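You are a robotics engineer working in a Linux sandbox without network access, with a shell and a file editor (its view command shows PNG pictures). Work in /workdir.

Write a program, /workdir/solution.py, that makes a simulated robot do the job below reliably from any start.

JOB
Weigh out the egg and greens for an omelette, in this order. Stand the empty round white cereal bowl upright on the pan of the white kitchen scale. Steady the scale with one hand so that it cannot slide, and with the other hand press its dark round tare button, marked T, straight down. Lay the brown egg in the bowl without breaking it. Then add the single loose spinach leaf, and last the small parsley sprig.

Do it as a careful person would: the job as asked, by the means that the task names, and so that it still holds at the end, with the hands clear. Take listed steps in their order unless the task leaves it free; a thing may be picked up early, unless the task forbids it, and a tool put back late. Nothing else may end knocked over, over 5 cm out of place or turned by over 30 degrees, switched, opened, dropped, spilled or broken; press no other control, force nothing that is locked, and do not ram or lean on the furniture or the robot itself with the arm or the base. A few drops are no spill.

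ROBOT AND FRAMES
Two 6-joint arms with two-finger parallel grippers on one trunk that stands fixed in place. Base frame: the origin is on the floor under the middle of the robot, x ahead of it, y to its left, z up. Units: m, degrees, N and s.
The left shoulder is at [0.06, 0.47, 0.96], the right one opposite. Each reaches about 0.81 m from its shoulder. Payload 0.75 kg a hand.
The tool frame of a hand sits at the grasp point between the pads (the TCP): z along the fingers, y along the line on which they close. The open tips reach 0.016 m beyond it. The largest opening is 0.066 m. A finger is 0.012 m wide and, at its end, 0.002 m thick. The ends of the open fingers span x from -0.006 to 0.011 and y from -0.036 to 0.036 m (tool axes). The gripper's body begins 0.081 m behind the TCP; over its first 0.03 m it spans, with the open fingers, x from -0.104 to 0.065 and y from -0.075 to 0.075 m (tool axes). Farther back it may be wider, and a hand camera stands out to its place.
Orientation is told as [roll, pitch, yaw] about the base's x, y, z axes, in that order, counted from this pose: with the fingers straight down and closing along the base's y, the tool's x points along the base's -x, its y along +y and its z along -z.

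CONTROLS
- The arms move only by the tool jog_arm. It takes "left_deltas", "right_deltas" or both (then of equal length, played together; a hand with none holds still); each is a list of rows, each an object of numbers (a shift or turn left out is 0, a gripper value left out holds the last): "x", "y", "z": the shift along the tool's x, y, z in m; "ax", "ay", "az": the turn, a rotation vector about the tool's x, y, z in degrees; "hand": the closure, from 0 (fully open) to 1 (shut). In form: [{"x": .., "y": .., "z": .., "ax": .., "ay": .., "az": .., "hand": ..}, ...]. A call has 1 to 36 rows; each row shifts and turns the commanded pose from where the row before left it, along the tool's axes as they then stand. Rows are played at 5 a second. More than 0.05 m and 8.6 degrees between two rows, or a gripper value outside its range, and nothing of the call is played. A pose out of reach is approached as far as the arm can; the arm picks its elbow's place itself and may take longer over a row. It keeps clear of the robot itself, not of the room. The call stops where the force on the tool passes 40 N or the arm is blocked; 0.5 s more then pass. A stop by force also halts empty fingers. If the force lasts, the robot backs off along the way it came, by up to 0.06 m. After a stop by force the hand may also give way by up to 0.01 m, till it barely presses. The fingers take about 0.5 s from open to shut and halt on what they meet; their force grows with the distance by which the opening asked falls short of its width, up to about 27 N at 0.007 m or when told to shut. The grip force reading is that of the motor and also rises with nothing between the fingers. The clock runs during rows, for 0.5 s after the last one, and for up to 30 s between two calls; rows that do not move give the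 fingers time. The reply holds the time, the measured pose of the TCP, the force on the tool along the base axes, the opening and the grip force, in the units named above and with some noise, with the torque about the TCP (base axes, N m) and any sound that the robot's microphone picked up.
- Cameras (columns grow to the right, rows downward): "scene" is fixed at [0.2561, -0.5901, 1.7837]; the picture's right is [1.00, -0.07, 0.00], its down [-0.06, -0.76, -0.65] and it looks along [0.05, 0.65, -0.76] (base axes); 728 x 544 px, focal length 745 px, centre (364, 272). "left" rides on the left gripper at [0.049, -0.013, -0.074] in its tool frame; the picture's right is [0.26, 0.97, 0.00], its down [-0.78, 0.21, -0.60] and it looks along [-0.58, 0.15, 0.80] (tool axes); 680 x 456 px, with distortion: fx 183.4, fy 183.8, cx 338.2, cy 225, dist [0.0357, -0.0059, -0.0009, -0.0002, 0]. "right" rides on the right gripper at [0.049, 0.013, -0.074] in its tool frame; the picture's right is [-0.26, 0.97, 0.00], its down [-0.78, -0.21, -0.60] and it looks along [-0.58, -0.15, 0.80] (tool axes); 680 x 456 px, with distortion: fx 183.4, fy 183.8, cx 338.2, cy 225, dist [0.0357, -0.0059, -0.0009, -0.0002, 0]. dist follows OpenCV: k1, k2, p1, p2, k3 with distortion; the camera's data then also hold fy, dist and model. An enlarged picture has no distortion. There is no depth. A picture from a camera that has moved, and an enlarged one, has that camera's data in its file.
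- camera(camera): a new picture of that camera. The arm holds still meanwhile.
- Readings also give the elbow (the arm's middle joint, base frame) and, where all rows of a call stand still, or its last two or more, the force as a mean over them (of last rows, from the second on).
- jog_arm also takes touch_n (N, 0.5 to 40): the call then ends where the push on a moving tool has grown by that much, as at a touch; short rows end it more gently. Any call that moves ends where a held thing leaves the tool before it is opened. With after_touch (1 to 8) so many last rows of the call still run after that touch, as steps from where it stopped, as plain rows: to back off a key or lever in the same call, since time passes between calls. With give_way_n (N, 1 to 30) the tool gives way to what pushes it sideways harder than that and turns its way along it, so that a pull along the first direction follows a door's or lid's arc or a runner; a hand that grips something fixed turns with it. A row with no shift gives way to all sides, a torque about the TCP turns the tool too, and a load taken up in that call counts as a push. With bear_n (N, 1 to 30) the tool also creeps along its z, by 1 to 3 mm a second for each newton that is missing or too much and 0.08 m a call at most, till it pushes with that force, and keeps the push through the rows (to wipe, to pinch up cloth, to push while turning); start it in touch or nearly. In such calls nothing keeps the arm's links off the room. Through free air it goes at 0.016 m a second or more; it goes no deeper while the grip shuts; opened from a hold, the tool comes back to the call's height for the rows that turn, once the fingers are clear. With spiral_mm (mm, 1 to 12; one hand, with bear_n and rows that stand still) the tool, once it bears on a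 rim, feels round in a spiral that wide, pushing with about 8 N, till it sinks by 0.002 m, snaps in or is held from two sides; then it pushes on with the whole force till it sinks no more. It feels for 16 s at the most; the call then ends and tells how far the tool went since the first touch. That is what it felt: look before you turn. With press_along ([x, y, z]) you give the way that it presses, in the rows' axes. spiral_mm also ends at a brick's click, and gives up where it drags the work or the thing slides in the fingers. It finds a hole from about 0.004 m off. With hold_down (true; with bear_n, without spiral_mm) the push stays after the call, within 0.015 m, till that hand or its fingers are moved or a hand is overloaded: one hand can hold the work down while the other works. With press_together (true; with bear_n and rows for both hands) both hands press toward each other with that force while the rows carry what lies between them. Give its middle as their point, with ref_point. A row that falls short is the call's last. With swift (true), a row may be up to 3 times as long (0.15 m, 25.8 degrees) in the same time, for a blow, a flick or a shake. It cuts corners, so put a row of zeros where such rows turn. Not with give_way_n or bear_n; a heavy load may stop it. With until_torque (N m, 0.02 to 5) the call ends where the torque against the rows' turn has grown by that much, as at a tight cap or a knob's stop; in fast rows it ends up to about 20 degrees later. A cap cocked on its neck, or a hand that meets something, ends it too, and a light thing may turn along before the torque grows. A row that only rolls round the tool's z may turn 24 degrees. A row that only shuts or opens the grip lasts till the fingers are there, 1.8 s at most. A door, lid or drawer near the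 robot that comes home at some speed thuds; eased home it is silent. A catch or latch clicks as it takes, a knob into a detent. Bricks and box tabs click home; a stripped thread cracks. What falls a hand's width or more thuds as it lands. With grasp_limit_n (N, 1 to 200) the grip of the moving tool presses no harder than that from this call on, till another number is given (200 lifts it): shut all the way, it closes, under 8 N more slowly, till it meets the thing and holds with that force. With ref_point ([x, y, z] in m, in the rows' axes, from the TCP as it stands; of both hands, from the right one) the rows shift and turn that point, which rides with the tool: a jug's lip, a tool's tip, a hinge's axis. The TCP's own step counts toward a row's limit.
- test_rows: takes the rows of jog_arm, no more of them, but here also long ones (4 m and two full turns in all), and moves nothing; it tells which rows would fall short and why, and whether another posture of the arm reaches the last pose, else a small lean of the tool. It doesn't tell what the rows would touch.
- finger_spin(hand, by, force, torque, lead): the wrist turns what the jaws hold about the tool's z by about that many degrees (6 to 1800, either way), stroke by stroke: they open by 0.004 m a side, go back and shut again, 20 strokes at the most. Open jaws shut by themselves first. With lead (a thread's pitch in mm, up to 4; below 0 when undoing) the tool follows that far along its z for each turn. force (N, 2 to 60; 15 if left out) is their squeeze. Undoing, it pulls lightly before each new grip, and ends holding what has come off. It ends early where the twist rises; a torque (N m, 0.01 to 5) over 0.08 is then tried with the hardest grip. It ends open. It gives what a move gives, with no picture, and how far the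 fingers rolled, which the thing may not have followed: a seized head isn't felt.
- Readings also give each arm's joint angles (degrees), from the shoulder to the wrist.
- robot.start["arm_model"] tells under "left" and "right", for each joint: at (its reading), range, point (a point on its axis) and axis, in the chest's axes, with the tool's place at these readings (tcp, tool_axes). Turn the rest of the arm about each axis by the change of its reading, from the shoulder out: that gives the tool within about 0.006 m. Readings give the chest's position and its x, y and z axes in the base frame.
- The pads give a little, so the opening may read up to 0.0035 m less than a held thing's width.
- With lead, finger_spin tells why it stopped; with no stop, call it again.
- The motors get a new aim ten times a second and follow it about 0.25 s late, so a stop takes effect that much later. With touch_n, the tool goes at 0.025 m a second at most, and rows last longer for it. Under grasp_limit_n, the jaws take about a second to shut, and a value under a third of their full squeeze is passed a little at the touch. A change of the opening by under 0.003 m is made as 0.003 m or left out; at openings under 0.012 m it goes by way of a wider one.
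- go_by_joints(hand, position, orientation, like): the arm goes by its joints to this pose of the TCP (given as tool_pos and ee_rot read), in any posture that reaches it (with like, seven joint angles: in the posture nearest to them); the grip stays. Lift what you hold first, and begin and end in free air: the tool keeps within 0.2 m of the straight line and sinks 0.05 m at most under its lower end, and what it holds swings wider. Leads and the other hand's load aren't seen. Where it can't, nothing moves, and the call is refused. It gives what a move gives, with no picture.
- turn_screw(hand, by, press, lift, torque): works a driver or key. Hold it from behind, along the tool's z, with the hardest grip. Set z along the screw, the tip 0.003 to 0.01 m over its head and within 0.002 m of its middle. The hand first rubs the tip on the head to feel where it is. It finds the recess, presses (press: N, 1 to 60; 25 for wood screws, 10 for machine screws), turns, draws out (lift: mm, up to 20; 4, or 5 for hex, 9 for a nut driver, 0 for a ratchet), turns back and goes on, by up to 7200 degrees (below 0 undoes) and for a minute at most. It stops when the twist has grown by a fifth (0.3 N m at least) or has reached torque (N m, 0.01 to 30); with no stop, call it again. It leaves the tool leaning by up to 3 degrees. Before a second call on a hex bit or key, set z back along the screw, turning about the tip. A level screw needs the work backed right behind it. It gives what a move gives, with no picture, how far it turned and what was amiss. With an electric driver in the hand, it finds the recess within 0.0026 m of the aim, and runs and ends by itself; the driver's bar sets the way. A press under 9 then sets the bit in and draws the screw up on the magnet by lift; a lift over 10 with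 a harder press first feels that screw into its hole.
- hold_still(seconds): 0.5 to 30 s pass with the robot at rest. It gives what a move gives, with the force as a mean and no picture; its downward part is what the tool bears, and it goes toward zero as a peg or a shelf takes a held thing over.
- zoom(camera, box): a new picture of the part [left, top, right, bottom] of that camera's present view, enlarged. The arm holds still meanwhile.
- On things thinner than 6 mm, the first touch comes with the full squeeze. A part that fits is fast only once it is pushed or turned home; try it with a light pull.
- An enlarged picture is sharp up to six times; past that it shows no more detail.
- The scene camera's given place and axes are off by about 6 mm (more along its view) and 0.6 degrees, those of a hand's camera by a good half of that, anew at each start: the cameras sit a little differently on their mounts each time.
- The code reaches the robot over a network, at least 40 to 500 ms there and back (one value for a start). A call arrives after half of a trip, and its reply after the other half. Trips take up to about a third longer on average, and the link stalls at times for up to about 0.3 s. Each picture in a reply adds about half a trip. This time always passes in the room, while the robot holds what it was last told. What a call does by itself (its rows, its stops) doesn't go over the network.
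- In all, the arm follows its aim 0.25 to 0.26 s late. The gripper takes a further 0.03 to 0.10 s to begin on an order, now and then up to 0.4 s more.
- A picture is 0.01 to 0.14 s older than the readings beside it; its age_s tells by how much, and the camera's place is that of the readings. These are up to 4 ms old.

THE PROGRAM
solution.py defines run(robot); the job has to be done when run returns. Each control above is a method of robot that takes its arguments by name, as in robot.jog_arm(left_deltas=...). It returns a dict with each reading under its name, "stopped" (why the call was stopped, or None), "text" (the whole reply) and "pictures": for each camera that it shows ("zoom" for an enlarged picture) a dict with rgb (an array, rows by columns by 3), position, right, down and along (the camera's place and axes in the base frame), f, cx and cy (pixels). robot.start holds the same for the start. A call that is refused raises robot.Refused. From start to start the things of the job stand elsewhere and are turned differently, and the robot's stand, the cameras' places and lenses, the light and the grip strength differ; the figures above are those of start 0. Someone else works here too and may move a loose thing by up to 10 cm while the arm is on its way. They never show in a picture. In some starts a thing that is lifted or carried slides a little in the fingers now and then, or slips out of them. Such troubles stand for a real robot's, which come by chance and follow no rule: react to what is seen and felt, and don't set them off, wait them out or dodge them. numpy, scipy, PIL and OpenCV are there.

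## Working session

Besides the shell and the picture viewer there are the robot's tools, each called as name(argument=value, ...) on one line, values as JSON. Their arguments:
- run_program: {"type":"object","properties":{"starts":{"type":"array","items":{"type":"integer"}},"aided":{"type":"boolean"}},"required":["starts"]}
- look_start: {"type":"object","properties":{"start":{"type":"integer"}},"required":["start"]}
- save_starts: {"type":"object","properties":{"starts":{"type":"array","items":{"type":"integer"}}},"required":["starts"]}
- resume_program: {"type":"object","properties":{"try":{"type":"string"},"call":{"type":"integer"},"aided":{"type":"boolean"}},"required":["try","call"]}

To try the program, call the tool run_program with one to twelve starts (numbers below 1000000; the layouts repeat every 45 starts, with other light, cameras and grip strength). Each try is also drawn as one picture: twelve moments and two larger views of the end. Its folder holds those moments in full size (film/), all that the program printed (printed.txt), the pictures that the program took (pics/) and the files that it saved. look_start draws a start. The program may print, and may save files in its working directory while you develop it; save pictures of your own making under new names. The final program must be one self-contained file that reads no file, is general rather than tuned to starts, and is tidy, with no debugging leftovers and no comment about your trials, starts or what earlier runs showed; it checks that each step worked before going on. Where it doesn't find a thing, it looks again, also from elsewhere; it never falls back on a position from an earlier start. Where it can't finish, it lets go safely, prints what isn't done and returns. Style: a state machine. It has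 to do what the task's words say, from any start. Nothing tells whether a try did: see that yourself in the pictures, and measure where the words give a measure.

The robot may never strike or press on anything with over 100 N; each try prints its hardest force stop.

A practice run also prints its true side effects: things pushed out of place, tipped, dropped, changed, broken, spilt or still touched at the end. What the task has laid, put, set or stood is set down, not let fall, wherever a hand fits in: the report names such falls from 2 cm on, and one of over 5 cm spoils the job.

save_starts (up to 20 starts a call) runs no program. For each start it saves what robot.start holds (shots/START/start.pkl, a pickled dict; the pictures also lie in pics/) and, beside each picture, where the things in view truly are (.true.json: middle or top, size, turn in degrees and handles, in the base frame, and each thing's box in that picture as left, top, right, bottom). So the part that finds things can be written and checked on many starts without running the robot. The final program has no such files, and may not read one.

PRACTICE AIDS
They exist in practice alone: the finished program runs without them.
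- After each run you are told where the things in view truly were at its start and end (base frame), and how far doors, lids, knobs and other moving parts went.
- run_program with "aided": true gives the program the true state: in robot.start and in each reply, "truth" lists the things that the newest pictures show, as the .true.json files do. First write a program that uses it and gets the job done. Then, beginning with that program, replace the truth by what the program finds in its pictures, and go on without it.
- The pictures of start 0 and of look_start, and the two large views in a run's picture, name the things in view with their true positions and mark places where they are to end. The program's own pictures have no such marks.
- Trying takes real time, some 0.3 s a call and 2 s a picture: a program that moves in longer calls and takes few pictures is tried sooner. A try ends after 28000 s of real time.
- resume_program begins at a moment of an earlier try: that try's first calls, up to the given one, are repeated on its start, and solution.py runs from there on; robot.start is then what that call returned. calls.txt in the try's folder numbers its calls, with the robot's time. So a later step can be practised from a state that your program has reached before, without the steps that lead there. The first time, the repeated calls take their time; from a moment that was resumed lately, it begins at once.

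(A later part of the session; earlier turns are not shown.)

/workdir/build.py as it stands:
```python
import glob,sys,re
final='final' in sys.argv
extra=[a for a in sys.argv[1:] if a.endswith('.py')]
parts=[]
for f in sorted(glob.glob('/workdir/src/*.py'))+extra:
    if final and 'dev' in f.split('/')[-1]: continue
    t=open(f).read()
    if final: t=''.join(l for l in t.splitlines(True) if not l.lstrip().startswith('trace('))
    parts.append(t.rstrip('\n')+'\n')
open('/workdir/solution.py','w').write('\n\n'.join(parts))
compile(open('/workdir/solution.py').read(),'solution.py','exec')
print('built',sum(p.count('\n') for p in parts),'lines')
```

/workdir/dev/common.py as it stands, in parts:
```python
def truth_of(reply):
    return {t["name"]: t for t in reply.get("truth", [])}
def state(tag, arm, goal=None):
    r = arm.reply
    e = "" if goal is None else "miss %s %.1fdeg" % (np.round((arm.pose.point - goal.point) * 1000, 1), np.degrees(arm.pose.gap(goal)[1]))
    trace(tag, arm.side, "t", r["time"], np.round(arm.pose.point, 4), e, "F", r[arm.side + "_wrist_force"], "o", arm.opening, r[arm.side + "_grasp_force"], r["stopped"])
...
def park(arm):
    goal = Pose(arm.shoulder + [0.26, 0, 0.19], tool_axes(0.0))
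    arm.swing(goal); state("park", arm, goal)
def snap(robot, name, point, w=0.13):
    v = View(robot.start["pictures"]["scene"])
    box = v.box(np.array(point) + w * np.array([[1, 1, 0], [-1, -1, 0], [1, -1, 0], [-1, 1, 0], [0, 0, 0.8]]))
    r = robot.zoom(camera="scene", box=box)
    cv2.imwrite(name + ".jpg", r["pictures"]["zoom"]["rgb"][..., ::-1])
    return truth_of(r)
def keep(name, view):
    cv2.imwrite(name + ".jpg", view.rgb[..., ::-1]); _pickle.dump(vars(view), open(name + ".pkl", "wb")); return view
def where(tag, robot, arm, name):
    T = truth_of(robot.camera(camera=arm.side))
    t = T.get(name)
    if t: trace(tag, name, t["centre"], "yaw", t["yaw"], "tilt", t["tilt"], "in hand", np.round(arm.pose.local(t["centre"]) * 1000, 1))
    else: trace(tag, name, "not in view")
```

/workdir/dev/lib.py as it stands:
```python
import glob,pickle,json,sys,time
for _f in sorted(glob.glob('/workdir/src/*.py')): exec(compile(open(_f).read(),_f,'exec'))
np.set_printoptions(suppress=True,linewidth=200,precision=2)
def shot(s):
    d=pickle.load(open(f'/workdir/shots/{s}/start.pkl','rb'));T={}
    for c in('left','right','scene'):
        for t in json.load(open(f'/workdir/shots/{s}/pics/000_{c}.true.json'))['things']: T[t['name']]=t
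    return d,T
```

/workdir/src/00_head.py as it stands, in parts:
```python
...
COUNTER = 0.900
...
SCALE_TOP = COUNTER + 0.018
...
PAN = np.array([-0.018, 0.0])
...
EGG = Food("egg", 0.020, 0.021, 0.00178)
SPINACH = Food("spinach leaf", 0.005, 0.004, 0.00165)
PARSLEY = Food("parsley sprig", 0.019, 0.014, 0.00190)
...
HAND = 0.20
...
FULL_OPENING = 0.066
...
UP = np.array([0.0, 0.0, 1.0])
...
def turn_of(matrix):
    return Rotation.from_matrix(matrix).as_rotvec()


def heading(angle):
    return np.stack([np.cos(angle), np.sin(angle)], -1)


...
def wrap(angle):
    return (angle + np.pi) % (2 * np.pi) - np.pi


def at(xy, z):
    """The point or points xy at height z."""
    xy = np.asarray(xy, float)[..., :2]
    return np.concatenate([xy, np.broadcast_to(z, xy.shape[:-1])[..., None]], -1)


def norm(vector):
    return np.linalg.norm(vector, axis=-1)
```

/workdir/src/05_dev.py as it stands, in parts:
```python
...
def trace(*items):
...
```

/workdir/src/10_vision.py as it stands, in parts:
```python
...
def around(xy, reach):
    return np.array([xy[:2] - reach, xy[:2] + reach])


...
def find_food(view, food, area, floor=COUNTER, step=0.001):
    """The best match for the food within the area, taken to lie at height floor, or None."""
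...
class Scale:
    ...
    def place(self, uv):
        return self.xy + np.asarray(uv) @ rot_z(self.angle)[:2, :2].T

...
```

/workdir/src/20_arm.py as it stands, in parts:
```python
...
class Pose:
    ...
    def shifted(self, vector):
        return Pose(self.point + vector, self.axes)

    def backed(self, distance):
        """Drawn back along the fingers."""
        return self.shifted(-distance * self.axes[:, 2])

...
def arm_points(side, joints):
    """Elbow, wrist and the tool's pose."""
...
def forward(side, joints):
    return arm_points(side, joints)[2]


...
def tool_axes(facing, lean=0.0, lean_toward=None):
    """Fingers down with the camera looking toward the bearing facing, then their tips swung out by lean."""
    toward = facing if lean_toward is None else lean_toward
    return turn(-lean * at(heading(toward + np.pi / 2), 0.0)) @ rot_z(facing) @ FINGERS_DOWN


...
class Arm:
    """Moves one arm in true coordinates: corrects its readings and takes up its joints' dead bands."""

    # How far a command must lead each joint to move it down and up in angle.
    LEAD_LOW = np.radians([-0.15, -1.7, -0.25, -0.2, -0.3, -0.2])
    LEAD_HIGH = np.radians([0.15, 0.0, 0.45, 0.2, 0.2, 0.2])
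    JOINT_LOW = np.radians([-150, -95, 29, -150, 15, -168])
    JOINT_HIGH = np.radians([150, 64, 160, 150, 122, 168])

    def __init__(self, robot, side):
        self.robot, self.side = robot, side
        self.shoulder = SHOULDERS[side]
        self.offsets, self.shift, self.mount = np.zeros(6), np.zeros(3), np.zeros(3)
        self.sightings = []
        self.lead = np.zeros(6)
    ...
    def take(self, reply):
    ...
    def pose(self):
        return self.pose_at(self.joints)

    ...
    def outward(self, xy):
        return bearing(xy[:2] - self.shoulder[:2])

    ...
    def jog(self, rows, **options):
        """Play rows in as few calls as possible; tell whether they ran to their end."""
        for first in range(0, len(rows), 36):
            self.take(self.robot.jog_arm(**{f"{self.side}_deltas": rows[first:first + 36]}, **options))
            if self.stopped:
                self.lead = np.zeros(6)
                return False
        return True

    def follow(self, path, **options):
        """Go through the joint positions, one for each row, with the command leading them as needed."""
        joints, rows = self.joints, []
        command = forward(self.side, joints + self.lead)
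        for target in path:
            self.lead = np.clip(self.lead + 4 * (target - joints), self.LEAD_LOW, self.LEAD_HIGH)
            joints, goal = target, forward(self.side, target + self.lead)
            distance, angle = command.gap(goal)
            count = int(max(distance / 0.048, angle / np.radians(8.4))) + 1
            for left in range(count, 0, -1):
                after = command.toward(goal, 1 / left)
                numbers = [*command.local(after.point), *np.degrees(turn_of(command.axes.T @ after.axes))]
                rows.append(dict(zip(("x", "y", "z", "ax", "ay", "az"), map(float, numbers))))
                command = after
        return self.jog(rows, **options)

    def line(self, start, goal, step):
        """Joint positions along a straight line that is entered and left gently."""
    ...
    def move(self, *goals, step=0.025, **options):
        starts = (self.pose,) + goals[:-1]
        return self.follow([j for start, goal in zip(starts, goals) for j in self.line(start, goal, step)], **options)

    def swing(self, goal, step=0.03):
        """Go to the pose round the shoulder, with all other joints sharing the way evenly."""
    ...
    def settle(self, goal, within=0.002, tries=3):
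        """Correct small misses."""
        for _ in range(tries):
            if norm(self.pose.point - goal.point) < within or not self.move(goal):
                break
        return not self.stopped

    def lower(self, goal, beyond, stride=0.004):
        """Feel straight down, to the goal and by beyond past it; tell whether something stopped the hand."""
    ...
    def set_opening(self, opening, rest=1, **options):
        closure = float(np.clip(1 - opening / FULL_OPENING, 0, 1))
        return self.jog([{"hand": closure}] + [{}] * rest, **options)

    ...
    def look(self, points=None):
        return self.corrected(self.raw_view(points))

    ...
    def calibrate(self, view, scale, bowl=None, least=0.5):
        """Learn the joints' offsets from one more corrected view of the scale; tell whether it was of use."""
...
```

View /workdir/runs/011_start5/film.png

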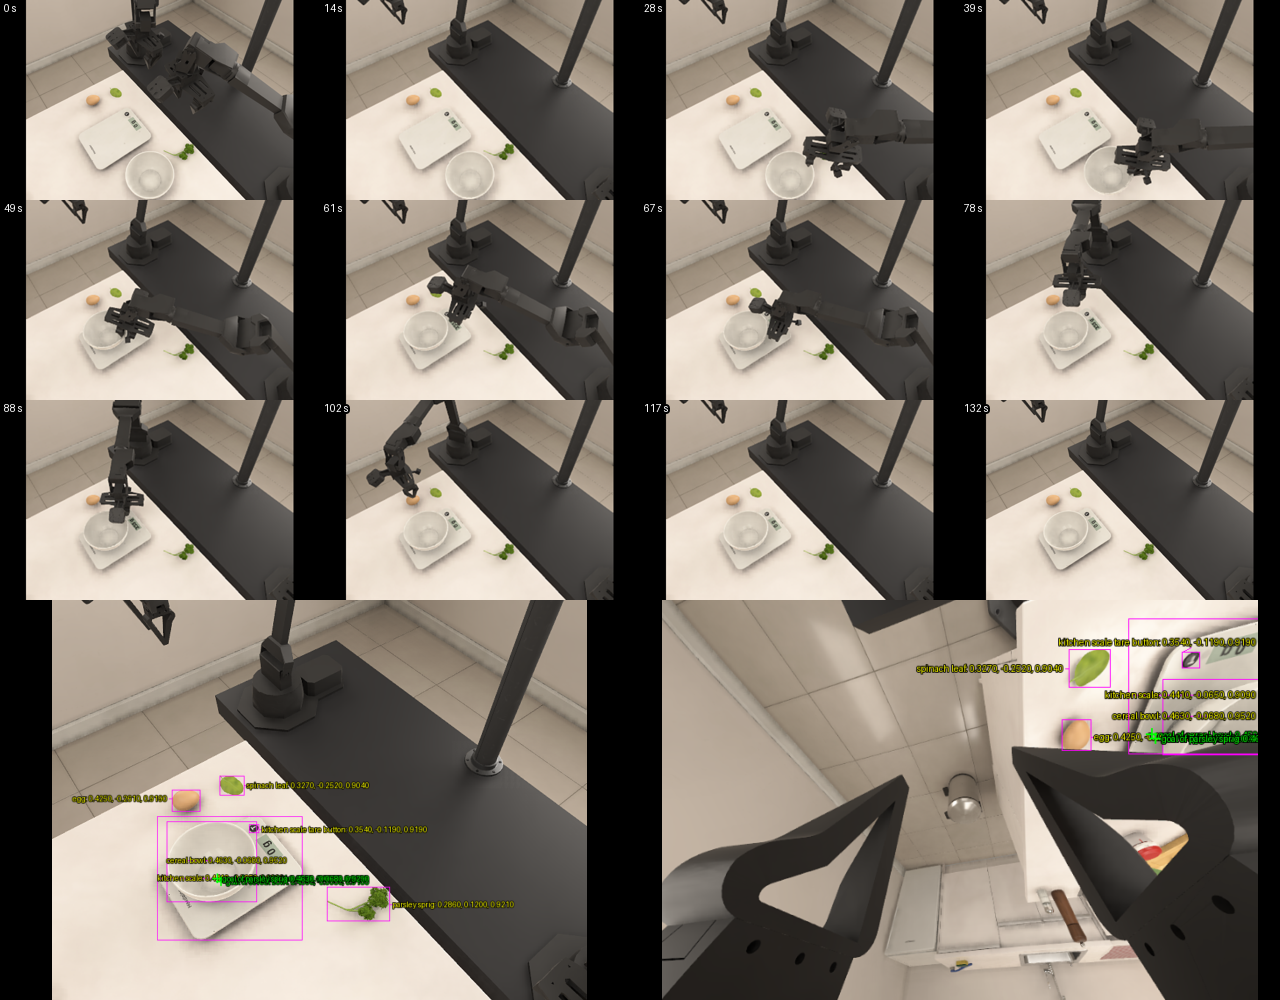

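```bash
cd /workdir && cat > dev/f1.py <<'EOF'
exec(open('dev/lib.py').read())
def jac(side,q):
    p0=forward(side,q);J=[]
    for i in range(6):
        d=np.zeros(6);d[i]=1e-6;p=forward(side,q+d);J.append(np.r_[(p.point-p0.point),turn_of(p.axes@p0.axes.T)]/1e-6)
    return np.array(J).T
class R: pass
for s in (2,14,48):
    T,log=pickle.load(open(f'runs/005_start{s}/log.pkl','rb'));d,_=shot(s);r=R();r.start=d
    prev=None
    for h,rep,pic in log:
        a=Arm(r,h);a.take(rep);q=a.joints;w=np.r_[a.force,rep[h+'_ft_torque']]
        tau=-jac(h,q).T@w;L=norm(arm_points(h,q)[1]-a.shoulder)
        dq=np.degrees(q-prev) if prev is not None else q*0;prev=q
        print(s,h[0],'L %.3f'%L,'|F| %.0f'%norm(a.force),'tau',tau,'dq',np.round(dq).astype(int),rep['stopped'] and rep['stopped'][:60])
EOF
python3 dev/f1.py
```

```text
2 l L 0.579 |F| 32 tau [-0.37 -3.79 -7.29 -0.04 -5.12  0.01] dq [0 0 0 0 0 0] None
2 l L 0.579 |F| 7 tau [-0.06  2.05  1.9   0.09  0.65 -0.06] dq [  0   0   0   0   0 -39] None
2 l L 0.578 |F| 7 tau [-0.13 -0.18 -1.27  0.09 -1.05  0.  ] dq [ 0  0  0  0  0 79] None
2 l L 0.578 |F| 3 tau [ 0.03  0.24 -0.61 -0.01 -0.93 -0.03] dq [  0   0   0   0   0 -39] None
2 l L 0.588 |F| 31 tau [-0.59 -3.53 -7.1  -0.19 -6.16 -0.05] dq [ 0  9 -7  0 -2  0] None
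2 l L 0.529 |F| 24 tau [ 0.09  0.95  6.01  0.08  4.12 -0.01] dq [  0 -23  30   0  -6   0] None
2 l L 0.563 |F| 27 tau [-0.47 -3.37 -7.49 -0.14 -5.7   0.02] dq [  0  10 -15   0 -16   0] None
2 l L 0.562 |F| 5 tau [-0.31  2.75  1.69 -0.22  0.11 -0.05] dq [  0   6   0   0 -17   0] None
2 l L 0.582 |F| 34 tau [-0.03 -4.81 -8.3   0.08 -6.16  0.03] dq [  8   5 -12   0  27   0] None
2 l L 0.581 |F| 24 tau [-0.05 -4.42 -6.52  0.03 -4.48 -0.  ] dq [-17   0   1   0   0   0] None
2 l L 0.577 |F| 5 tau [ 0.27 -2.73 -1.55 -0.01  0.03 -0.03] dq [  8   0   2   0  -1 -70] None
2 l L 0.576 |F| 20 tau [0.55 0.66 3.9  0.1  3.55 0.06] dq [  0   0   1   0  -1 139] None
2 l L 0.582 |F| 3 tau [ 0.33  1.25  0.38 -0.03 -0.16 -0.03] dq [  0   2  -4   0   9 -69] None
2 r L 0.577 |F| 28 tau [ 0.46 -2.62 -6.21  0.21 -4.65 -0.08] dq [101  -8   4  -1   6   0] None
2 r L 0.577 |F| 19 tau [-0.   -1.59 -4.03  0.03 -3.05 -0.06] dq [  0   0   0   0   0 -40] None
2 r L 0.578 |F| 7 tau [ 0.    1.87  1.76 -0.04  0.48  0.02] dq [ 0  0  0  0  0 80] None
2 r L 0.578 |F| 3 tau [ 0.29  1.19  0.37  0.17 -0.33 -0.09] dq [  0   0   0   0   0 -40] None
2 r L 0.586 |F| 28 tau [-0.04 -3.25 -6.66  0.05 -5.7  -0.08] dq [ 0  9 -6  0 -3  0] None
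2 r L 0.531 |F| 22 tau [-0.04  0.44  5.44  0.05  4.19  0.04] dq [  0 -22  28   0  -5   0] None
2 r L 0.564 |F| 18 tau [ 0.66 -1.59 -4.67  0.17 -3.89  0.03] dq [  0  10 -15   0 -16   0] None
2 r L 0.562 |F| 7 tau [ 0.08  3.18  2.39 -0.03  0.59 -0.01] dq [  0   5   1   0 -17   0] None
2 r L 0.580 |F| 29 tau [ 0.76 -2.89 -6.6   0.34 -5.33  0.02] dq [  8   4 -11   0  26   0] None
2 r L 0.582 |F| 17 tau [-0.36 -4.02 -4.86 -0.17 -2.79 -0.08] dq [-16   1  -1   0   1   0] None
2 r L 0.577 |F| 7 tau [ 0.2  -2.48 -0.41  0.1   1.17 -0.07] dq [  8  -1   3   0  -2 -70] None
2 r L 0.576 |F| 10 tau [ 0.35 -0.6   1.42  0.07  1.69  0.04] dq [  0   0   0   0   0 140] None
2 r L 0.582 |F| 21 tau [ 0.2  -1.15 -4.17 -0.   -3.72 -0.04] dq [  0   2  -4   0   9 -70] None
14 l L 0.577 |F| 31 tau [ 0.17 -3.21 -7.07  0.2  -5.2  -0.02] dq [0 0 0 0 0 0] None
14 l L 0.577 |F| 25 tau [ 0.21 -2.37 -5.49  0.18 -4.09 -0.1 ] dq [  0   0   0   0   0 -39] None
14 l L 0.577 |F| 19 tau [ 0.1  -1.46 -4.26 -0.01 -3.68  0.05] dq [ 0  0  0  0  0 80] None
14 l L 0.578 |F| 3 tau [ 0.26  1.15  0.47  0.1  -0.41 -0.04] dq [  0   0   0   0   0 -39] None
14 l L 0.586 |F| 31 tau [ 0.54 -3.33 -7.19  0.22 -6.26  0.01] dq [ 0  9 -6  0 -3  0] None
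14 l L 0.529 |F| 24 tau [-0.1   1.15  6.01 -0.09  4.09 -0.03] dq [  0 -22  29   0  -6   0] None
14 l L 0.563 |F| 26 tau [-0.01 -2.63 -6.91 -0.06 -5.5   0.  ] dq [  0  10 -15   0 -16   0] None
14 l L 0.561 |F| 7 tau [0.1  3.11 2.7  0.08 0.91 0.05] dq [  0   5   1   0 -17   0] None
14 l L 0.581 |F| 32 tau [ 0.41 -3.78 -7.54  0.19 -5.9   0.01] dq [  9   5 -12   0  28   0] None
14 l L 0.580 |F| 32 tau [-0.97 -3.61 -7.49 -0.27 -5.86 -0.01] dq [-17  -1   1   0  -1   0] None
14 l L 0.577 |F| 7 tau [ 0.58 -2.61 -2.02  0.25 -0.48 -0.02] dq [  8   0   2   0  -1 -70] None
14 l L 0.576 |F| 6 tau [ 0.82 -1.97 -1.77  0.23 -0.66  0.04] dq [  0   0   0   0   0 140] None
14 l L 0.582 |F| 29 tau [ 0.29 -3.68 -6.91 -0.03 -5.15 -0.02] dq [  0   2  -3   0  10 -70] None
14 r L 0.576 |F| 32 tau [ 0.8  -3.16 -7.15  0.27 -5.24 -0.04] dq [100  -8   3  -1   5   0] None
14 r L 0.578 |F| 31 tau [ 0.18 -3.16 -7.03  0.05 -5.17  0.01] dq [  0   0  -1   0   0 -40] None
14 r L 0.577 |F| 7 tau [-0.14 -0.95 -1.6  -0.01 -0.99  0.02] dq [ 0  0  0  0  0 79] None
14 r L 0.577 |F| 20 tau [ 0.26  3.04  4.8   0.22  2.89 -0.05] dq [  0   0   0   0   0 -39] None
14 r L 0.585 |F| 32 tau [ 0.75 -3.66 -7.48  0.37 -6.38 -0.03] dq [ 0  9 -5  0 -3  0] None
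14 r L 0.529 |F| 25 tau [-0.09  1.31  6.32  0.07  4.22 -0.03] dq [  0 -23  28   0  -5   0] None
14 r L 0.564 |F| 24 tau [ 0.09 -2.69 -6.5   0.1  -5.12  0.07] dq [  0  10 -15   0 -15   0] None
14 r L 0.562 |F| 12 tau [-0.54  0.02 -2.59 -0.14 -2.63 -0.01] dq [  0   6   1   0 -17   0] None
14 r L 0.580 |F| 32 tau [ 0.64 -4.39 -7.97  0.1  -5.86  0.05] dq [  8   4 -10   0  26   0] None
14 r L 0.581 |F| 33 tau [ 0.09 -3.94 -7.77 -0.06 -5.98  0.03] dq [-17   0  -1   0   1   0] None
14 r L 0.576 |F| 9 tau [ 0.99 -0.86  1.02  0.31  1.49 -0.03] dq [  8   0   3   0  -1 -70] None
14 r L 0.576 |F| 9 tau [ 0.5  -0.96  1.24  0.16  1.98  0.01] dq [  0   0   0   0   0 140] None
14 r L 0.582 |F| 9 tau [ 0.16 -0.47 -2.06 -0.07 -2.16 -0.03] dq [  0   3  -4   0  10 -70] None
48 l L 0.576 |F| 30 tau [-0.02 -3.46 -7.02  0.08 -4.85  0.06] dq [0 0 0 0 0 0] None
48 l L 0.577 |F| 10 tau [-0.11 -0.43 -2.15  0.07 -2.04 -0.04] dq [  0   1  -1   0   1 -40] None
48 l L 0.577 |F| 9 tau [0.08 2.03 2.26 0.08 0.93 0.03] dq [ 0  0  0  0  0 79] None
48 l L 0.577 |F| 1 tau [ 0.46  0.45  0.14  0.12 -0.19 -0.03] dq [  0   0   0   0   0 -39] None
48 l L 0.585 |F| 29 tau [ 0.06 -3.72 -7.15 -0.07 -5.96 -0.03] dq [ 0  9 -5  0 -3  0] None
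48 l L 0.528 |F| 25 tau [ 0.36  1.02  6.19  0.05  4.13 -0.01] dq [  0 -22  29   0  -5   0] None
48 l L 0.563 |F| 25 tau [ 0.16 -2.93 -7.03  0.02 -5.52 -0.02] dq [  0  10 -15   0 -16   0] None
48 l L 0.561 |F| 10 tau [-0.14  3.91  3.57  0.02  1.3   0.04] dq [  0   5   1   0 -17   0] None
48 l L 0.581 |F| 32 tau [-0.01 -3.46 -7.35  0.05 -5.76  0.  ] dq [  8   5 -11   0  27   0] None
48 l L 0.582 |F| 29 tau [-0.22 -3.77 -6.86 -0.   -5.07  0.01] dq [-17   1  -1   0   1   0] None
48 l L 0.577 |F| 6 tau [ 0.31 -2.5  -0.64  0.08  1.01 -0.08] dq [  8   0   3   0  -2 -70] None
48 l L 0.577 |F| 26 tau [0.22 1.74 5.54 0.01 4.65 0.04] dq [  0   0   0   0   0 139] None
48 l L 0.582 |F| 31 tau [ 0.78 -3.49 -7.1   0.25 -5.43 -0.03] dq [  0   2  -3   0   9 -69] None
48 r L 0.577 |F| 28 tau [-0.09 -2.3  -6.08 -0.1  -4.65 -0.02] dq [99 -9  4 -1  5  0] None
48 r L 0.577 |F| 7 tau [ 0.45  1.77  1.63  0.11  0.37 -0.05] dq [  0   0   0   0   0 -40] None
48 r L 0.577 |F| 14 tau [-0.07 -1.05 -3.11 -0.1  -2.54  0.04] dq [ 0  0  0  0  0 80] None
48 r L 0.578 |F| 13 tau [ 0.05 -0.83 -2.53 -0.06 -1.9   0.01] dq [  0   0   0   0   0 -40] None
48 r L 0.586 |F| 28 tau [ 0.45 -3.13 -6.58  0.09 -5.66 -0.04] dq [ 0  9 -6  0 -3  0] None
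48 r L 0.530 |F| 22 tau [ 0.15  0.    5.03  0.08  3.85 -0.04] dq [  0 -22  28   0  -5   0] None
48 r L 0.562 |F| 23 tau [ 0.75 -2.35 -6.3   0.23 -5.08  0.01] dq [  0   9 -14   0 -17   0] None
48 r L 0.561 |F| 4 tau [ 0.36  1.67  0.38  0.07 -0.61  0.  ] dq [  0   6   0   0 -17   0] None
48 r L 0.580 |F| 29 tau [ 0.4  -3.94 -7.11  0.17 -5.23 -0.  ] dq [  8   4 -11   0  27   0] None
48 r L 0.581 |F| 29 tau [-0.82 -4.1  -7.14 -0.23 -5.2   0.  ] dq [-17   0   0   0   1   0] None
48 r L 0.577 |F| 13 tau [ 0.45  0.2   2.7   0.13  2.94 -0.  ] dq [  8   0   3   0  -1 -70] None
48 r L 0.577 |F| 25 tau [-0.55  2.5   5.72 -0.14  4.41  0.07] dq [  0   0   0   0   0 140] None
48 r L 0.582 |F| 29 tau [ 0.03 -2.74 -6.32 -0.09 -5.04  0.02] dq [  0   2  -3   0   9 -70] None
```

```bash
cd /workdir && python3 - <<'EOF'
p='/workdir/src/20_arm.py';t=open(p).read()
t=t.replace('''            if self.stopped:
                self.lead = np.zeros(6)
''','''            trace("  jog", self.side, self.reply["time"], len(rows), "L %.3f" % norm(arm_points(self.side, self.joints)[1] - self.shoulder), "F %.0f" % norm(self.force), self.force, "o", self.opening, self.reply.get("heard", ""), "STOP " + self.stopped[:230] if self.stopped else "")
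            if self.stopped:
                self.lead = np.zeros(6)
''')
open(p,'w').write(t)
EOF
cat > dev/e3.py <<'EOF'
def run(robot):
    left, right = Arm(robot, "left"), Arm(robot, "right")
    park(left)
    arm = right
    out = np.radians(40); axes = tool_axes(out, np.radians(30))
    def P(L, h=0.24): return Pose(arm.shoulder + at(np.sqrt(L * L - h * h) * heading(out), h) + HAND * axes[:, 2], axes)
    arm.swing(P(0.55))
    for L in (0.56, 0.57, 0.58, 0.585, 0.59, 0.595, 0.60, 0.603, 0.60, 0.595, 0.59, 0.585, 0.58, 0.57, 0.56, 0.55):
        arm.move(P(L)); state("L %.3f" % L, arm, P(L))
    for L in (0.58, 0.59, 0.60):
        for step in (0.025, 0.01):
            arm.move(P(L, 0.17), step=step); state("in %.3f" % L, arm, P(L, 0.17))
            arm.move(P(L, 0.17).backed(0.09), step=step); state("out %.3f" % L, arm, P(L, 0.17).backed(0.09))
    park(right)
EOF
python3 build.py dev/common.py dev/e3.py
```

```text
built 843 lines
```

run_program(starts=[5,31], aided=true)

```text
start 5: the program ran to its end; ended at 59 s after 31 calls; force stops 0; side effects: none; picture: runs/012_start5/film.png
truly, at the start (base frame, m): cereal bowl middle [0.433, 0.142, 0.934], turned -8.0 degrees; kitchen scale pan top [0.459, -0.065, 0.918], turned -91.0 degrees; kitchen scale middle [0.441, -0.065, 0.909], turned -91.0 degrees; kitchen scale tare button middle [0.354, -0.119, 0.919], slid to -0.0 (shut 0.0, open 0.002); egg middle [0.425, -0.261, 0.919], turned -101.0 degrees; spinach leaf middle [0.327, -0.252, 0.904], turned 106.0 degrees; parsley sprig middle [0.286, 0.12, 0.921], turned -67.0 degrees; top right island drawer middle [0.477, -0.03, 0.779], slid to 0.0 (shut 0.0, open 0.475)
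truly, at the end (base frame, m): cereal bowl middle [0.433, 0.142, 0.934], turned -8.0 degrees; kitchen scale pan top [0.459, -0.065, 0.918], turned -91.0 degrees; kitchen scale middle [0.441, -0.065, 0.909], turned -91.0 degrees; kitchen scale tare button middle [0.354, -0.119, 0.919], slid to -0.0 (shut 0.0, open 0.002); egg middle [0.425, -0.261, 0.919], turned -101.0 degrees; spinach leaf middle [0.327, -0.252, 0.904], turned 106.0 degrees; parsley sprig middle [0.286, 0.12, 0.921], turned -67.0 degrees; china garlic spoon middle [0.585, 0.595, 0.916], turned -59.0 degrees; square dinner plate middle [0.659, 0.402, 0.914], turned -83.0 degrees; china salt spoon middle [0.636, 0.619, 0.916], turned -57.0 degrees
truly, parts that move: kitchen scale tare button slides from 0 (shut) to 2 (open) mm: -0 at the start, -0 to -0 on the way, -0 at the end; top right island drawer slides from 0 (shut) to 475 (open) mm: 0 at the start, 0 to 0 on the way, 0 at the end; dial turns from 0 (shut) to 355 (open) degrees: 0 at the start, 0 to 0 on the way, 0 at the end; second right island drawer slides from 0 (shut) to 475 (open) mm: 0 at the start, 0 to 0 on the way, 0 at the end

start 31: the program ran to its end; ended at 49 s after 31 calls; force stops 0; side effects: none; picture: runs/012_start31/film.png
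truly, at the start (base frame, m): cereal bowl middle [0.512, 0.19, 0.934], turned -84.0 degrees; kitchen scale pan top [0.576, -0.121, 0.918], turned 93.0 degrees; kitchen scale middle [0.594, -0.12, 0.909], turned 93.0 degrees; kitchen scale tare button middle [0.677, -0.06, 0.919], slid to -0.0 (shut 0.0, open 0.002); egg middle [0.382, -0.253, 0.919], turned -66.0 degrees; spinach leaf middle [0.512, -0.369, 0.904], turned 134.0 degrees; parsley sprig middle [0.375, -0.017, 0.921], turned 148.0 degrees
truly, at the end (base frame, m): cereal bowl middle [0.512, 0.19, 0.934], turned -84.0 degrees; kitchen scale pan top [0.576, -0.121, 0.918], turned 93.0 degrees; kitchen scale middle [0.594, -0.12, 0.909], turned 93.0 degrees; kitchen scale tare button middle [0.677, -0.06, 0.919], slid to -0.0 (shut 0.0, open 0.002); egg middle [0.382, -0.253, 0.919], turned -66.0 degrees; spinach leaf middle [0.512, -0.369, 0.904], turned 134.0 degrees; parsley sprig middle [0.375, -0.017, 0.921], turned 148.0 degrees; china garlic spoon middle [0.685, 0.545, 0.916], turned -59.0 degrees
truly, parts that move: kitchen scale tare button slides from 0 (shut) to 2 (open) mm: -0 at the start, -0 to -0 on the way, -0 at the end; top right island drawer slides from 0 (shut) to 475 (open) mm: 0 at the start, 0 to 0 on the way, 0 at the end; second right island drawer slides from 0 (shut) to 475 (open) mm: 0 at the start, 0 to 0 on the way, 0 at the end; dial turns from 0 (shut) to 355 (open) degrees: 0 at the start, 0 to 0 on the way, 0 at the end
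```

```bash
cd /workdir && for s in 5 31; do paste -d' ' <(grep "  jog" runs/012_start$s/log.txt | sed -n '3,$p' | awk '{print $3,$4,$6,$8}') <(grep -v "  jog" runs/012_start$s/log.txt | sed -n '2,$p' | sed 's/right t [0-9.]* \[[^]]*\]//; s/ o .*//'); done | cut -c1-130
```

```text
8.0000 2 0.561 25 L 0.560  miss [ 0.   2.  -1.9] 0.5deg F [-18.6, -15.7, -6.4]
9.2000 2 0.570 27 L 0.570  miss [0.  0.6 0.3] 0.6deg F [-20.3, -16.1, -8.5]
10.6000 2 0.580 29 L 0.580  miss [ 0.3  0.  -1. ] 0.4deg F [-21.0, -18.2, -8.1]
11.8000 2 0.587 31 L 0.585  miss [0.  0.5 1.8] 0.4deg F [-22.7, -18.1, -9.6]
13.1000 2 0.590 33 L 0.590  miss [ 0.7 -0.   0.3] 0.4deg F [-24.0, -20.0, -9.8]
14.3000 2 0.595 32 L 0.595  miss [-0.7  1.5 -1.2] 0.3deg F [-24.2, -19.0, -10.1]
15.5000 2 0.599 32 L 0.600  miss [ 1.  -1.7  0.1] 0.3deg F [-23.3, -19.2, -10.5]
16.8000 2 0.603 28 L 0.603  miss [-0.8  0.5  0.2] 0.2deg F [-19.9, -17.6, -7.3]
18.0000 2 0.601 37 L 0.600  miss [  1.9   1.3 -11.1] 0.9deg F [27.7, 23.1, 6.9]
19.2000 2 0.596 37 L 0.595  miss [-1.1  0.2  0.3] 0.4deg F [26.4, 24.8, 9.7]
20.4000 2 0.590 38 L 0.590  miss [ 1.4 -1.7  0.2] 0.5deg F [28.3, 23.6, 8.9]
21.6000 2 0.584 35 L 0.585  miss [-1.8  1.5  0.8] 0.5deg F [26.3, 21.9, 8.0]
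22.9000 2 0.580 34 L 0.580  miss [ 0.9 -0.2 -0.4] 0.1deg F [25.4, 21.0, 7.0]
24.2000 2 0.571 31 L 0.570  miss [-0.2 -0.   1.2] 0.3deg F [23.4, 19.5, 7.3]
25.4000 2 0.559 29 L 0.560  miss [-0.5 -0.1  0.5] 0.1deg F [22.5, 18.2, 5.7]
26.6000 2 0.550 28 L 0.550  miss [ 0.9 -0.2 -0.3] 0.2deg F [21.1, 16.9, 7.0]
28.4000 5 0.580 29 in 0.580  miss [-2.1  0.7 12.1] 0.8deg F [-21.6, -18.8, -5.7]
30.2000 5 0.565 29 out 0.580  miss [  1.9   0.5 -13. ] 0.8deg F [21.3, 18.9, 4.6]
32.9000 9 0.579 27 in 0.580  miss [-1.1 -0.9 11.1] 0.8deg F [-20.4, -17.3, -4.2]
35.5000 9 0.567 29 out 0.580  miss [  1.7   0.8 -10.5] 0.8deg F [21.0, 19.2, 3.5]
37.4000 5 0.589 31 in 0.590  miss [-1.4 -2.2  8.2] 0.4deg F [-22.3, -20.2, -5.5]
39.3000 5 0.577 31 out 0.590  miss [ 1.5  2.4 -8. ] 0.5deg F [23.2, 19.7, 4.1]
42.0000 10 0.592 18 in 0.590  miss [ 0.6  1.4 11. ] 0.8deg F [-14.3, -11.2, -1.4]
44.8000 10 0.575 29 out 0.590  miss [  1.4  -0.9 -10.4] 0.7deg F [21.8, 19.1, 4.2]
46.6000 5 0.601 32 in 0.600  miss [-0.8  0.2  9.7] 0.6deg F [-23.4, -20.8, -6.6]
48.5000 5 0.584 32 out 0.600  miss [  0.7  -0.1 -10.4] 0.6deg F [24.2, 20.6, 5.8]
51.4000 10 0.601 31 in 0.600  miss [ 0.3 -0.1 10.7] 0.9deg F [-23.5, -19.8, -6.4]
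54.2000 10 0.585 33 out 0.600  miss [ 0.7 -0.2 -9.4] 1.0deg F [25.1, 20.5, 5.4]
58.8000 19 0.465 14 park  miss [-5.1 -0.8  3.1] 1.8deg F [12.2, 1.0, 7.6]
4.7000 2 0.559 28 L 0.560  miss [-0.2 -1.2 -2.4] 0.5deg F [-21.0, -16.1, -8.8]
5.7000 2 0.570 31 L 0.570  miss [ 0.6  0.1 -0.5] 0.2deg F [-21.8, -18.6, -10.5]
6.7000 2 0.579 32 L 0.580  miss [-1.1  0.4 -0.6] 0.2deg F [-23.4, -19.7, -10.4]
7.7000 2 0.585 35 L 0.585  miss [ 0.5 -0.4 -0.1] 0.2deg F [-25.7, -20.9, -12.0]
8.7000 2 0.591 36 L 0.590  miss [0.2 0.2 0.2] 0.4deg F [-26.4, -21.9, -12.0]
9.7000 2 0.595 36 L 0.595  miss [0.6 0.3 0.5] 0.2deg F [-25.8, -21.9, -11.8]
10.6000 2 0.600 34 L 0.600  miss [-0.8  0.6 -0.9] 0.2deg F [-24.9, -21.1, -10.6]
11.6000 2 0.603 30 L 0.603  miss [ 0.3 -1.2  0. ] 0.1deg F [-22.6, -17.5, -9.0]
12.6000 2 0.601 37 L 0.600  miss [ 1.9  1.8 -7.5] 0.3deg F [28.2, 23.3, 8.2]
13.6000 2 0.596 41 L 0.595  miss [-0.9  1.9  1.1] 0.3deg F [29.7, 25.9, 9.6]
15.0000 2 0.591 40 L 0.590  miss [  2.2   0.2 -16. ] 1.5deg F [29.3, 25.4, 8.2]
16.0000 2 0.584 38 L 0.585  miss [-0.4 -0.2  0.9] 0.4deg F [27.5, 23.8, 9.6]
17.0000 2 0.580 37 L 0.580  miss [ 0.5 -0.1  0.8] 0.3deg F [27.7, 22.6, 8.8]
18.0000 2 0.570 33 L 0.570  miss [-0.8  0.5  0.8] 0.4deg F [24.8, 20.7, 8.4]
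19.0000 2 0.560 30 L 0.560  miss [ 0.5 -0.7  0.5] 0.3deg F [22.8, 18.8, 7.4]
19.9000 2 0.550 29 L 0.550  miss [-0.1  0.1  0.5] 0.2deg F [21.8, 17.3, 6.7]
21.6000 5 0.579 33 in 0.580  miss [-0.4 -1.5  3.8] 0.7deg F [-24.1, -21.5, -7.1]
23.2000 5 0.566 30 out 0.580  miss [ 0.9  1.3 -5.6] 0.5deg F [21.9, 19.5, 5.6]
25.8000 10 0.580 30 in 0.580  miss [-0.8 -0.6  6.2] 0.2deg F [-22.7, -19.0, -4.9]
28.3000 10 0.566 29 out 0.580  miss [ 0.7  1.7 -5.6] 0.4deg F [23.0, 17.3, 5.2]
29.9000 5 0.590 37 in 0.590  miss [-1.1 -1.5  5.5] 0.3deg F [-28.0, -22.5, -7.7]
31.5000 5 0.576 33 out 0.590  miss [ 0.6  1.1 -5.2] 0.4deg F [24.9, 19.8, 7.2]
34.1000 10 0.591 36 in 0.590  miss [1.3 1.  6.3] 0.8deg F [-27.0, -22.8, -6.2]
36.7000 10 0.574 32 out 0.590  miss [-0.5 -0.5 -6. ] 0.3deg F [23.7, 20.7, 5.1]
38.3000 5 0.600 36 in 0.600  miss [-0.2 -1.6  5.1] 0.5deg F [-25.6, -23.9, -7.1]
39.8000 5 0.585 35 out 0.600  miss [ 0.2  2.3 -5.2] 0.1deg F [26.1, 22.1, 8.3]
42.4000 10 0.601 34 in 0.600  miss [ 0.2 -1.2  5. ] 0.5deg F [-25.6, -21.5, -6.6]
45.0000 10 0.583 34 out 0.600  miss [-0.1 -0.2 -6.3] 0.2deg F [25.6, 21.0, 7.4]
49.2000 18 0.469 15 park  miss [-5.  -1.6  6. ] 1.4deg F [11.6, 1.0, 9.6]
```

```bash
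cd /workdir
python3 - <<'EOF'
p='/workdir/src/20_arm.py';t=open(p).read()
t=t.replace('''    # How far a command must lead each joint to move it down and up in angle.
    LEAD_LOW = np.radians([-0.15, -1.7, -0.25, -0.2, -0.3, -0.2])
    LEAD_HIGH = np.radians([0.15, 0.0, 0.45, 0.2, 0.2, 0.2])
''','''    # How far a command must lead each joint to move it against its friction.
    DRAG = np.radians([0.15, 1.0, 0.35, 0.2, 0.25, 0.2])
''')
t=t.replace("        self.lead = np.zeros(6)\n        self.take(robot.start)","        self.drag, self.lead = self.DRAG.copy(), np.zeros(6)\n        self.take(robot.start)")
t=t.replace('''        joints, rows = self.joints, []
        command = forward(self.side, joints + self.lead)
        for target in path:
            self.lead = np.clip(self.lead + 4 * (target - joints), self.LEAD_LOW, self.LEAD_HIGH)
''','''        joints, rows, before = self.joints, [], self.lead / self.drag
        command = forward(self.side, joints + self.lead)
        for target in path:
            self.lead = np.clip(self.lead + 4 * (target - joints), -self.drag, self.drag)
''')
t=t.replace('''        return self.jog(rows, **options)

    def line''','''        if not self.jog(rows, **options):
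            return False
        # What a joint falls short by after it has turned round tells its drag.
        after = self.lead / self.drag
        turned = np.abs(after - before) > 1.9
        self.drag = np.clip(self.drag + 0.3 * turned * after * (joints - self.joints), 0.5 * self.DRAG, 1.6 * self.DRAG)
        self.lead = after * self.drag
        trace("     miss", np.degrees(joints - self.joints).round(2), "drag", np.degrees(self.drag).round(2), after.round(1))
        return True

    def line''')
open(p,'w').write(t)
EOF
cat > dev/e4.py <<'EOF'
def run(robot):
    T = truth_of(robot.start)
    scale = Scale(np.array(T["kitchen scale"]["centre"][:2]), np.radians(T["kitchen scale"]["yaw"] - 90))
    left, right = Arm(robot, "left"), Arm(robot, "right")
    bowl = at(T["cereal bowl"]["centre"], COUNTER)
    park(left); calibrate(right, scale, bowl); park(right); calibrate(left, scale, bowl)
    arm = left
    def rim_pose(foot, out):
        return Pose(foot + at(-0.0693 * heading(out), 0.053), tool_axes(out - np.pi / 2, np.radians(16), out))
    g = rim_pose(bowl, arm.outward(bowl))
    arm.swing(g.backed(0.09))
    arm.set_opening(0.04); arm.move(g.backed(0.01), step=0.015); arm.settle(g, 0.0015)
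    arm.set_opening(0.0, 3, grasp_limit_n=200)
    arm.move(g.shifted(0.055 * UP), step=0.01)
    pan = at(scale.place(PAN), SCALE_TOP); p = rim_pose(pan, arm.outward(pan))
    arm.move(p.shifted(0.03 * UP), step=0.015)
    arm.move(p.shifted(0.012 * UP), step=0.008); trace(arm.lower(p, 0.012))
    arm.set_opening(0.03, 3)
    arm.move(arm.pose.backed(0.09), step=0.015); park(arm)
    for food, arm, force, off in ((EGG, right, 8, 0.012), (SPINACH, right, 3, -0.02), (PARSLEY, left, 3, -0.02)):
        if food is PARSLEY: park(right)
        c = np.array(T[food.name]["centre"]); n = food.name[:3]
        arm.set_opening(FULL_OPENING)
        arm.swing(Pose(c + 0.11 * UP, tool_axes(arm.outward(c))))
        f = find_food(arm.look(), food, around(c, 0.09), step=0.0007)
        facing = arm.outward(c) + wrap(2 * (f.angle - arm.outward(c))) / 2
        arm.swing(Pose(at(f.xy, 0.98), tool_axes(facing)))
        v = keep(n + "_b", arm.look(at(around(c, 0.07), 0.91)))
        f = find_food(v, food, around(c, 0.07), step=0.0007)
        xy = f.xy
        if food is PARSLEY:
            along = (f.body - f.xy) @ heading(f.angle); xy = f.body[along > along.max() - 0.03].mean(0)
        g = Pose(at(xy + 0.0025 * heading(facing), {"egg": 0.923, "spi": 0.917, "par": 0.922}[n]), tool_axes(facing))
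        arm.move(g.shifted(0.012 * UP), step=0.015)
        if food is SPINACH: trace(arm.lower(g, 0.008)); state("touch", arm, g); arm.move(arm.pose.shifted(0.0005 * UP))
        else: arm.settle(g, 0.0015)
        state("at", arm, g); keep(n + "_c", arm.look()); where("at", robot, arm, food.name)
        arm.set_opening(0.0, 2, grasp_limit_n=force); state("shut", arm, g); where("shut", robot, arm, food.name)
        arm.move(g.shifted(0.03 * UP), step=0.01); state("lift", arm, g); where("lift", robot, arm, food.name); keep(n + "_d", arm.look()); snap(robot, n + "_s1", arm.pose.point, 0.06)
        out = arm.outward(pan); lean = np.radians(5 if arm is right else 32)
        p = Pose(pan + at(off * heading(out), {"egg": 0.034, "spi": 0.04, "par": 0.055}[n]), tool_axes(out, lean))
        arm.move(g.shifted(0.12 * UP), p.backed(0.10), step=0.02); where("over", robot, arm, food.name); keep(n + "_e", arm.look())
        arm.move(p.shifted(0.008 * UP), step=0.01); trace(arm.lower(p, 0.004)); state("down", arm, p); where("down", robot, arm, food.name)
        arm.set_opening(arm.opening + 0.012, 2); state("open", arm, p); where("open", robot, arm, food.name)
        arm.move(p.backed(0.12), step=0.012); where("away", robot, arm, food.name); keep(n + "_f", arm.look(at(around(pan, 0.12), 0.96)))
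    park(left); snap(robot, "end", pan)
EOF
python3 build.py dev/common.py dev/e4.py
```

```text
built 882 lines
```

run_program(starts=[5], aided=true)

```text
start 5: the program ran to its end; ended at 181 s after 114 calls; force stops 0; side effects: none; picture: runs/013_start5/film.png
truly, at the start (base frame, m): cereal bowl middle [0.433, 0.142, 0.934], turned -8.0 degrees; kitchen scale pan top [0.459, -0.065, 0.918], turned -91.0 degrees; kitchen scale middle [0.441, -0.065, 0.909], turned -91.0 degrees; kitchen scale tare button middle [0.354, -0.119, 0.919], slid to -0.0 (shut 0.0, open 0.002); egg middle [0.425, -0.261, 0.919], turned -101.0 degrees; spinach leaf middle [0.327, -0.252, 0.904], turned 106.0 degrees; parsley sprig middle [0.286, 0.12, 0.921], turned -67.0 degrees; top right island drawer middle [0.477, -0.03, 0.779], slid to 0.0 (shut 0.0, open 0.475)
truly, at the end (base frame, m): cereal bowl middle [0.462, -0.068, 0.952], turned -20.0 degrees; kitchen scale pan top [0.459, -0.065, 0.918], turned -91.0 degrees; kitchen scale middle [0.441, -0.065, 0.909], turned -91.0 degrees; kitchen scale tare button middle [0.354, -0.119, 0.919], slid to -0.0 (shut 0.0, open 0.002); egg middle [0.478, -0.065, 0.945], turned -55.0 degrees; spinach leaf middle [0.327, -0.252, 0.904], turned 106.0 degrees; parsley sprig middle [0.437, -0.076, 0.96], turned -120.0 degrees
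truly, parts that move: kitchen scale tare button slides from 0 (shut) to 2 (open) mm: -0 at the start, -0 to -0 on the way, -0 at the end; top right island drawer slides from 0 (shut) to 475 (open) mm: 0 at the start, 0 to 0 on the way, 0 at the end; dial turns from 0 (shut) to 355 (open) degrees: 0 at the start, 0 to 0 on the way, 0 at the end; second right island drawer slides from 0 (shut) to 475 (open) mm: 0 at the start, 0 to 0 on the way, 0 at the end
```

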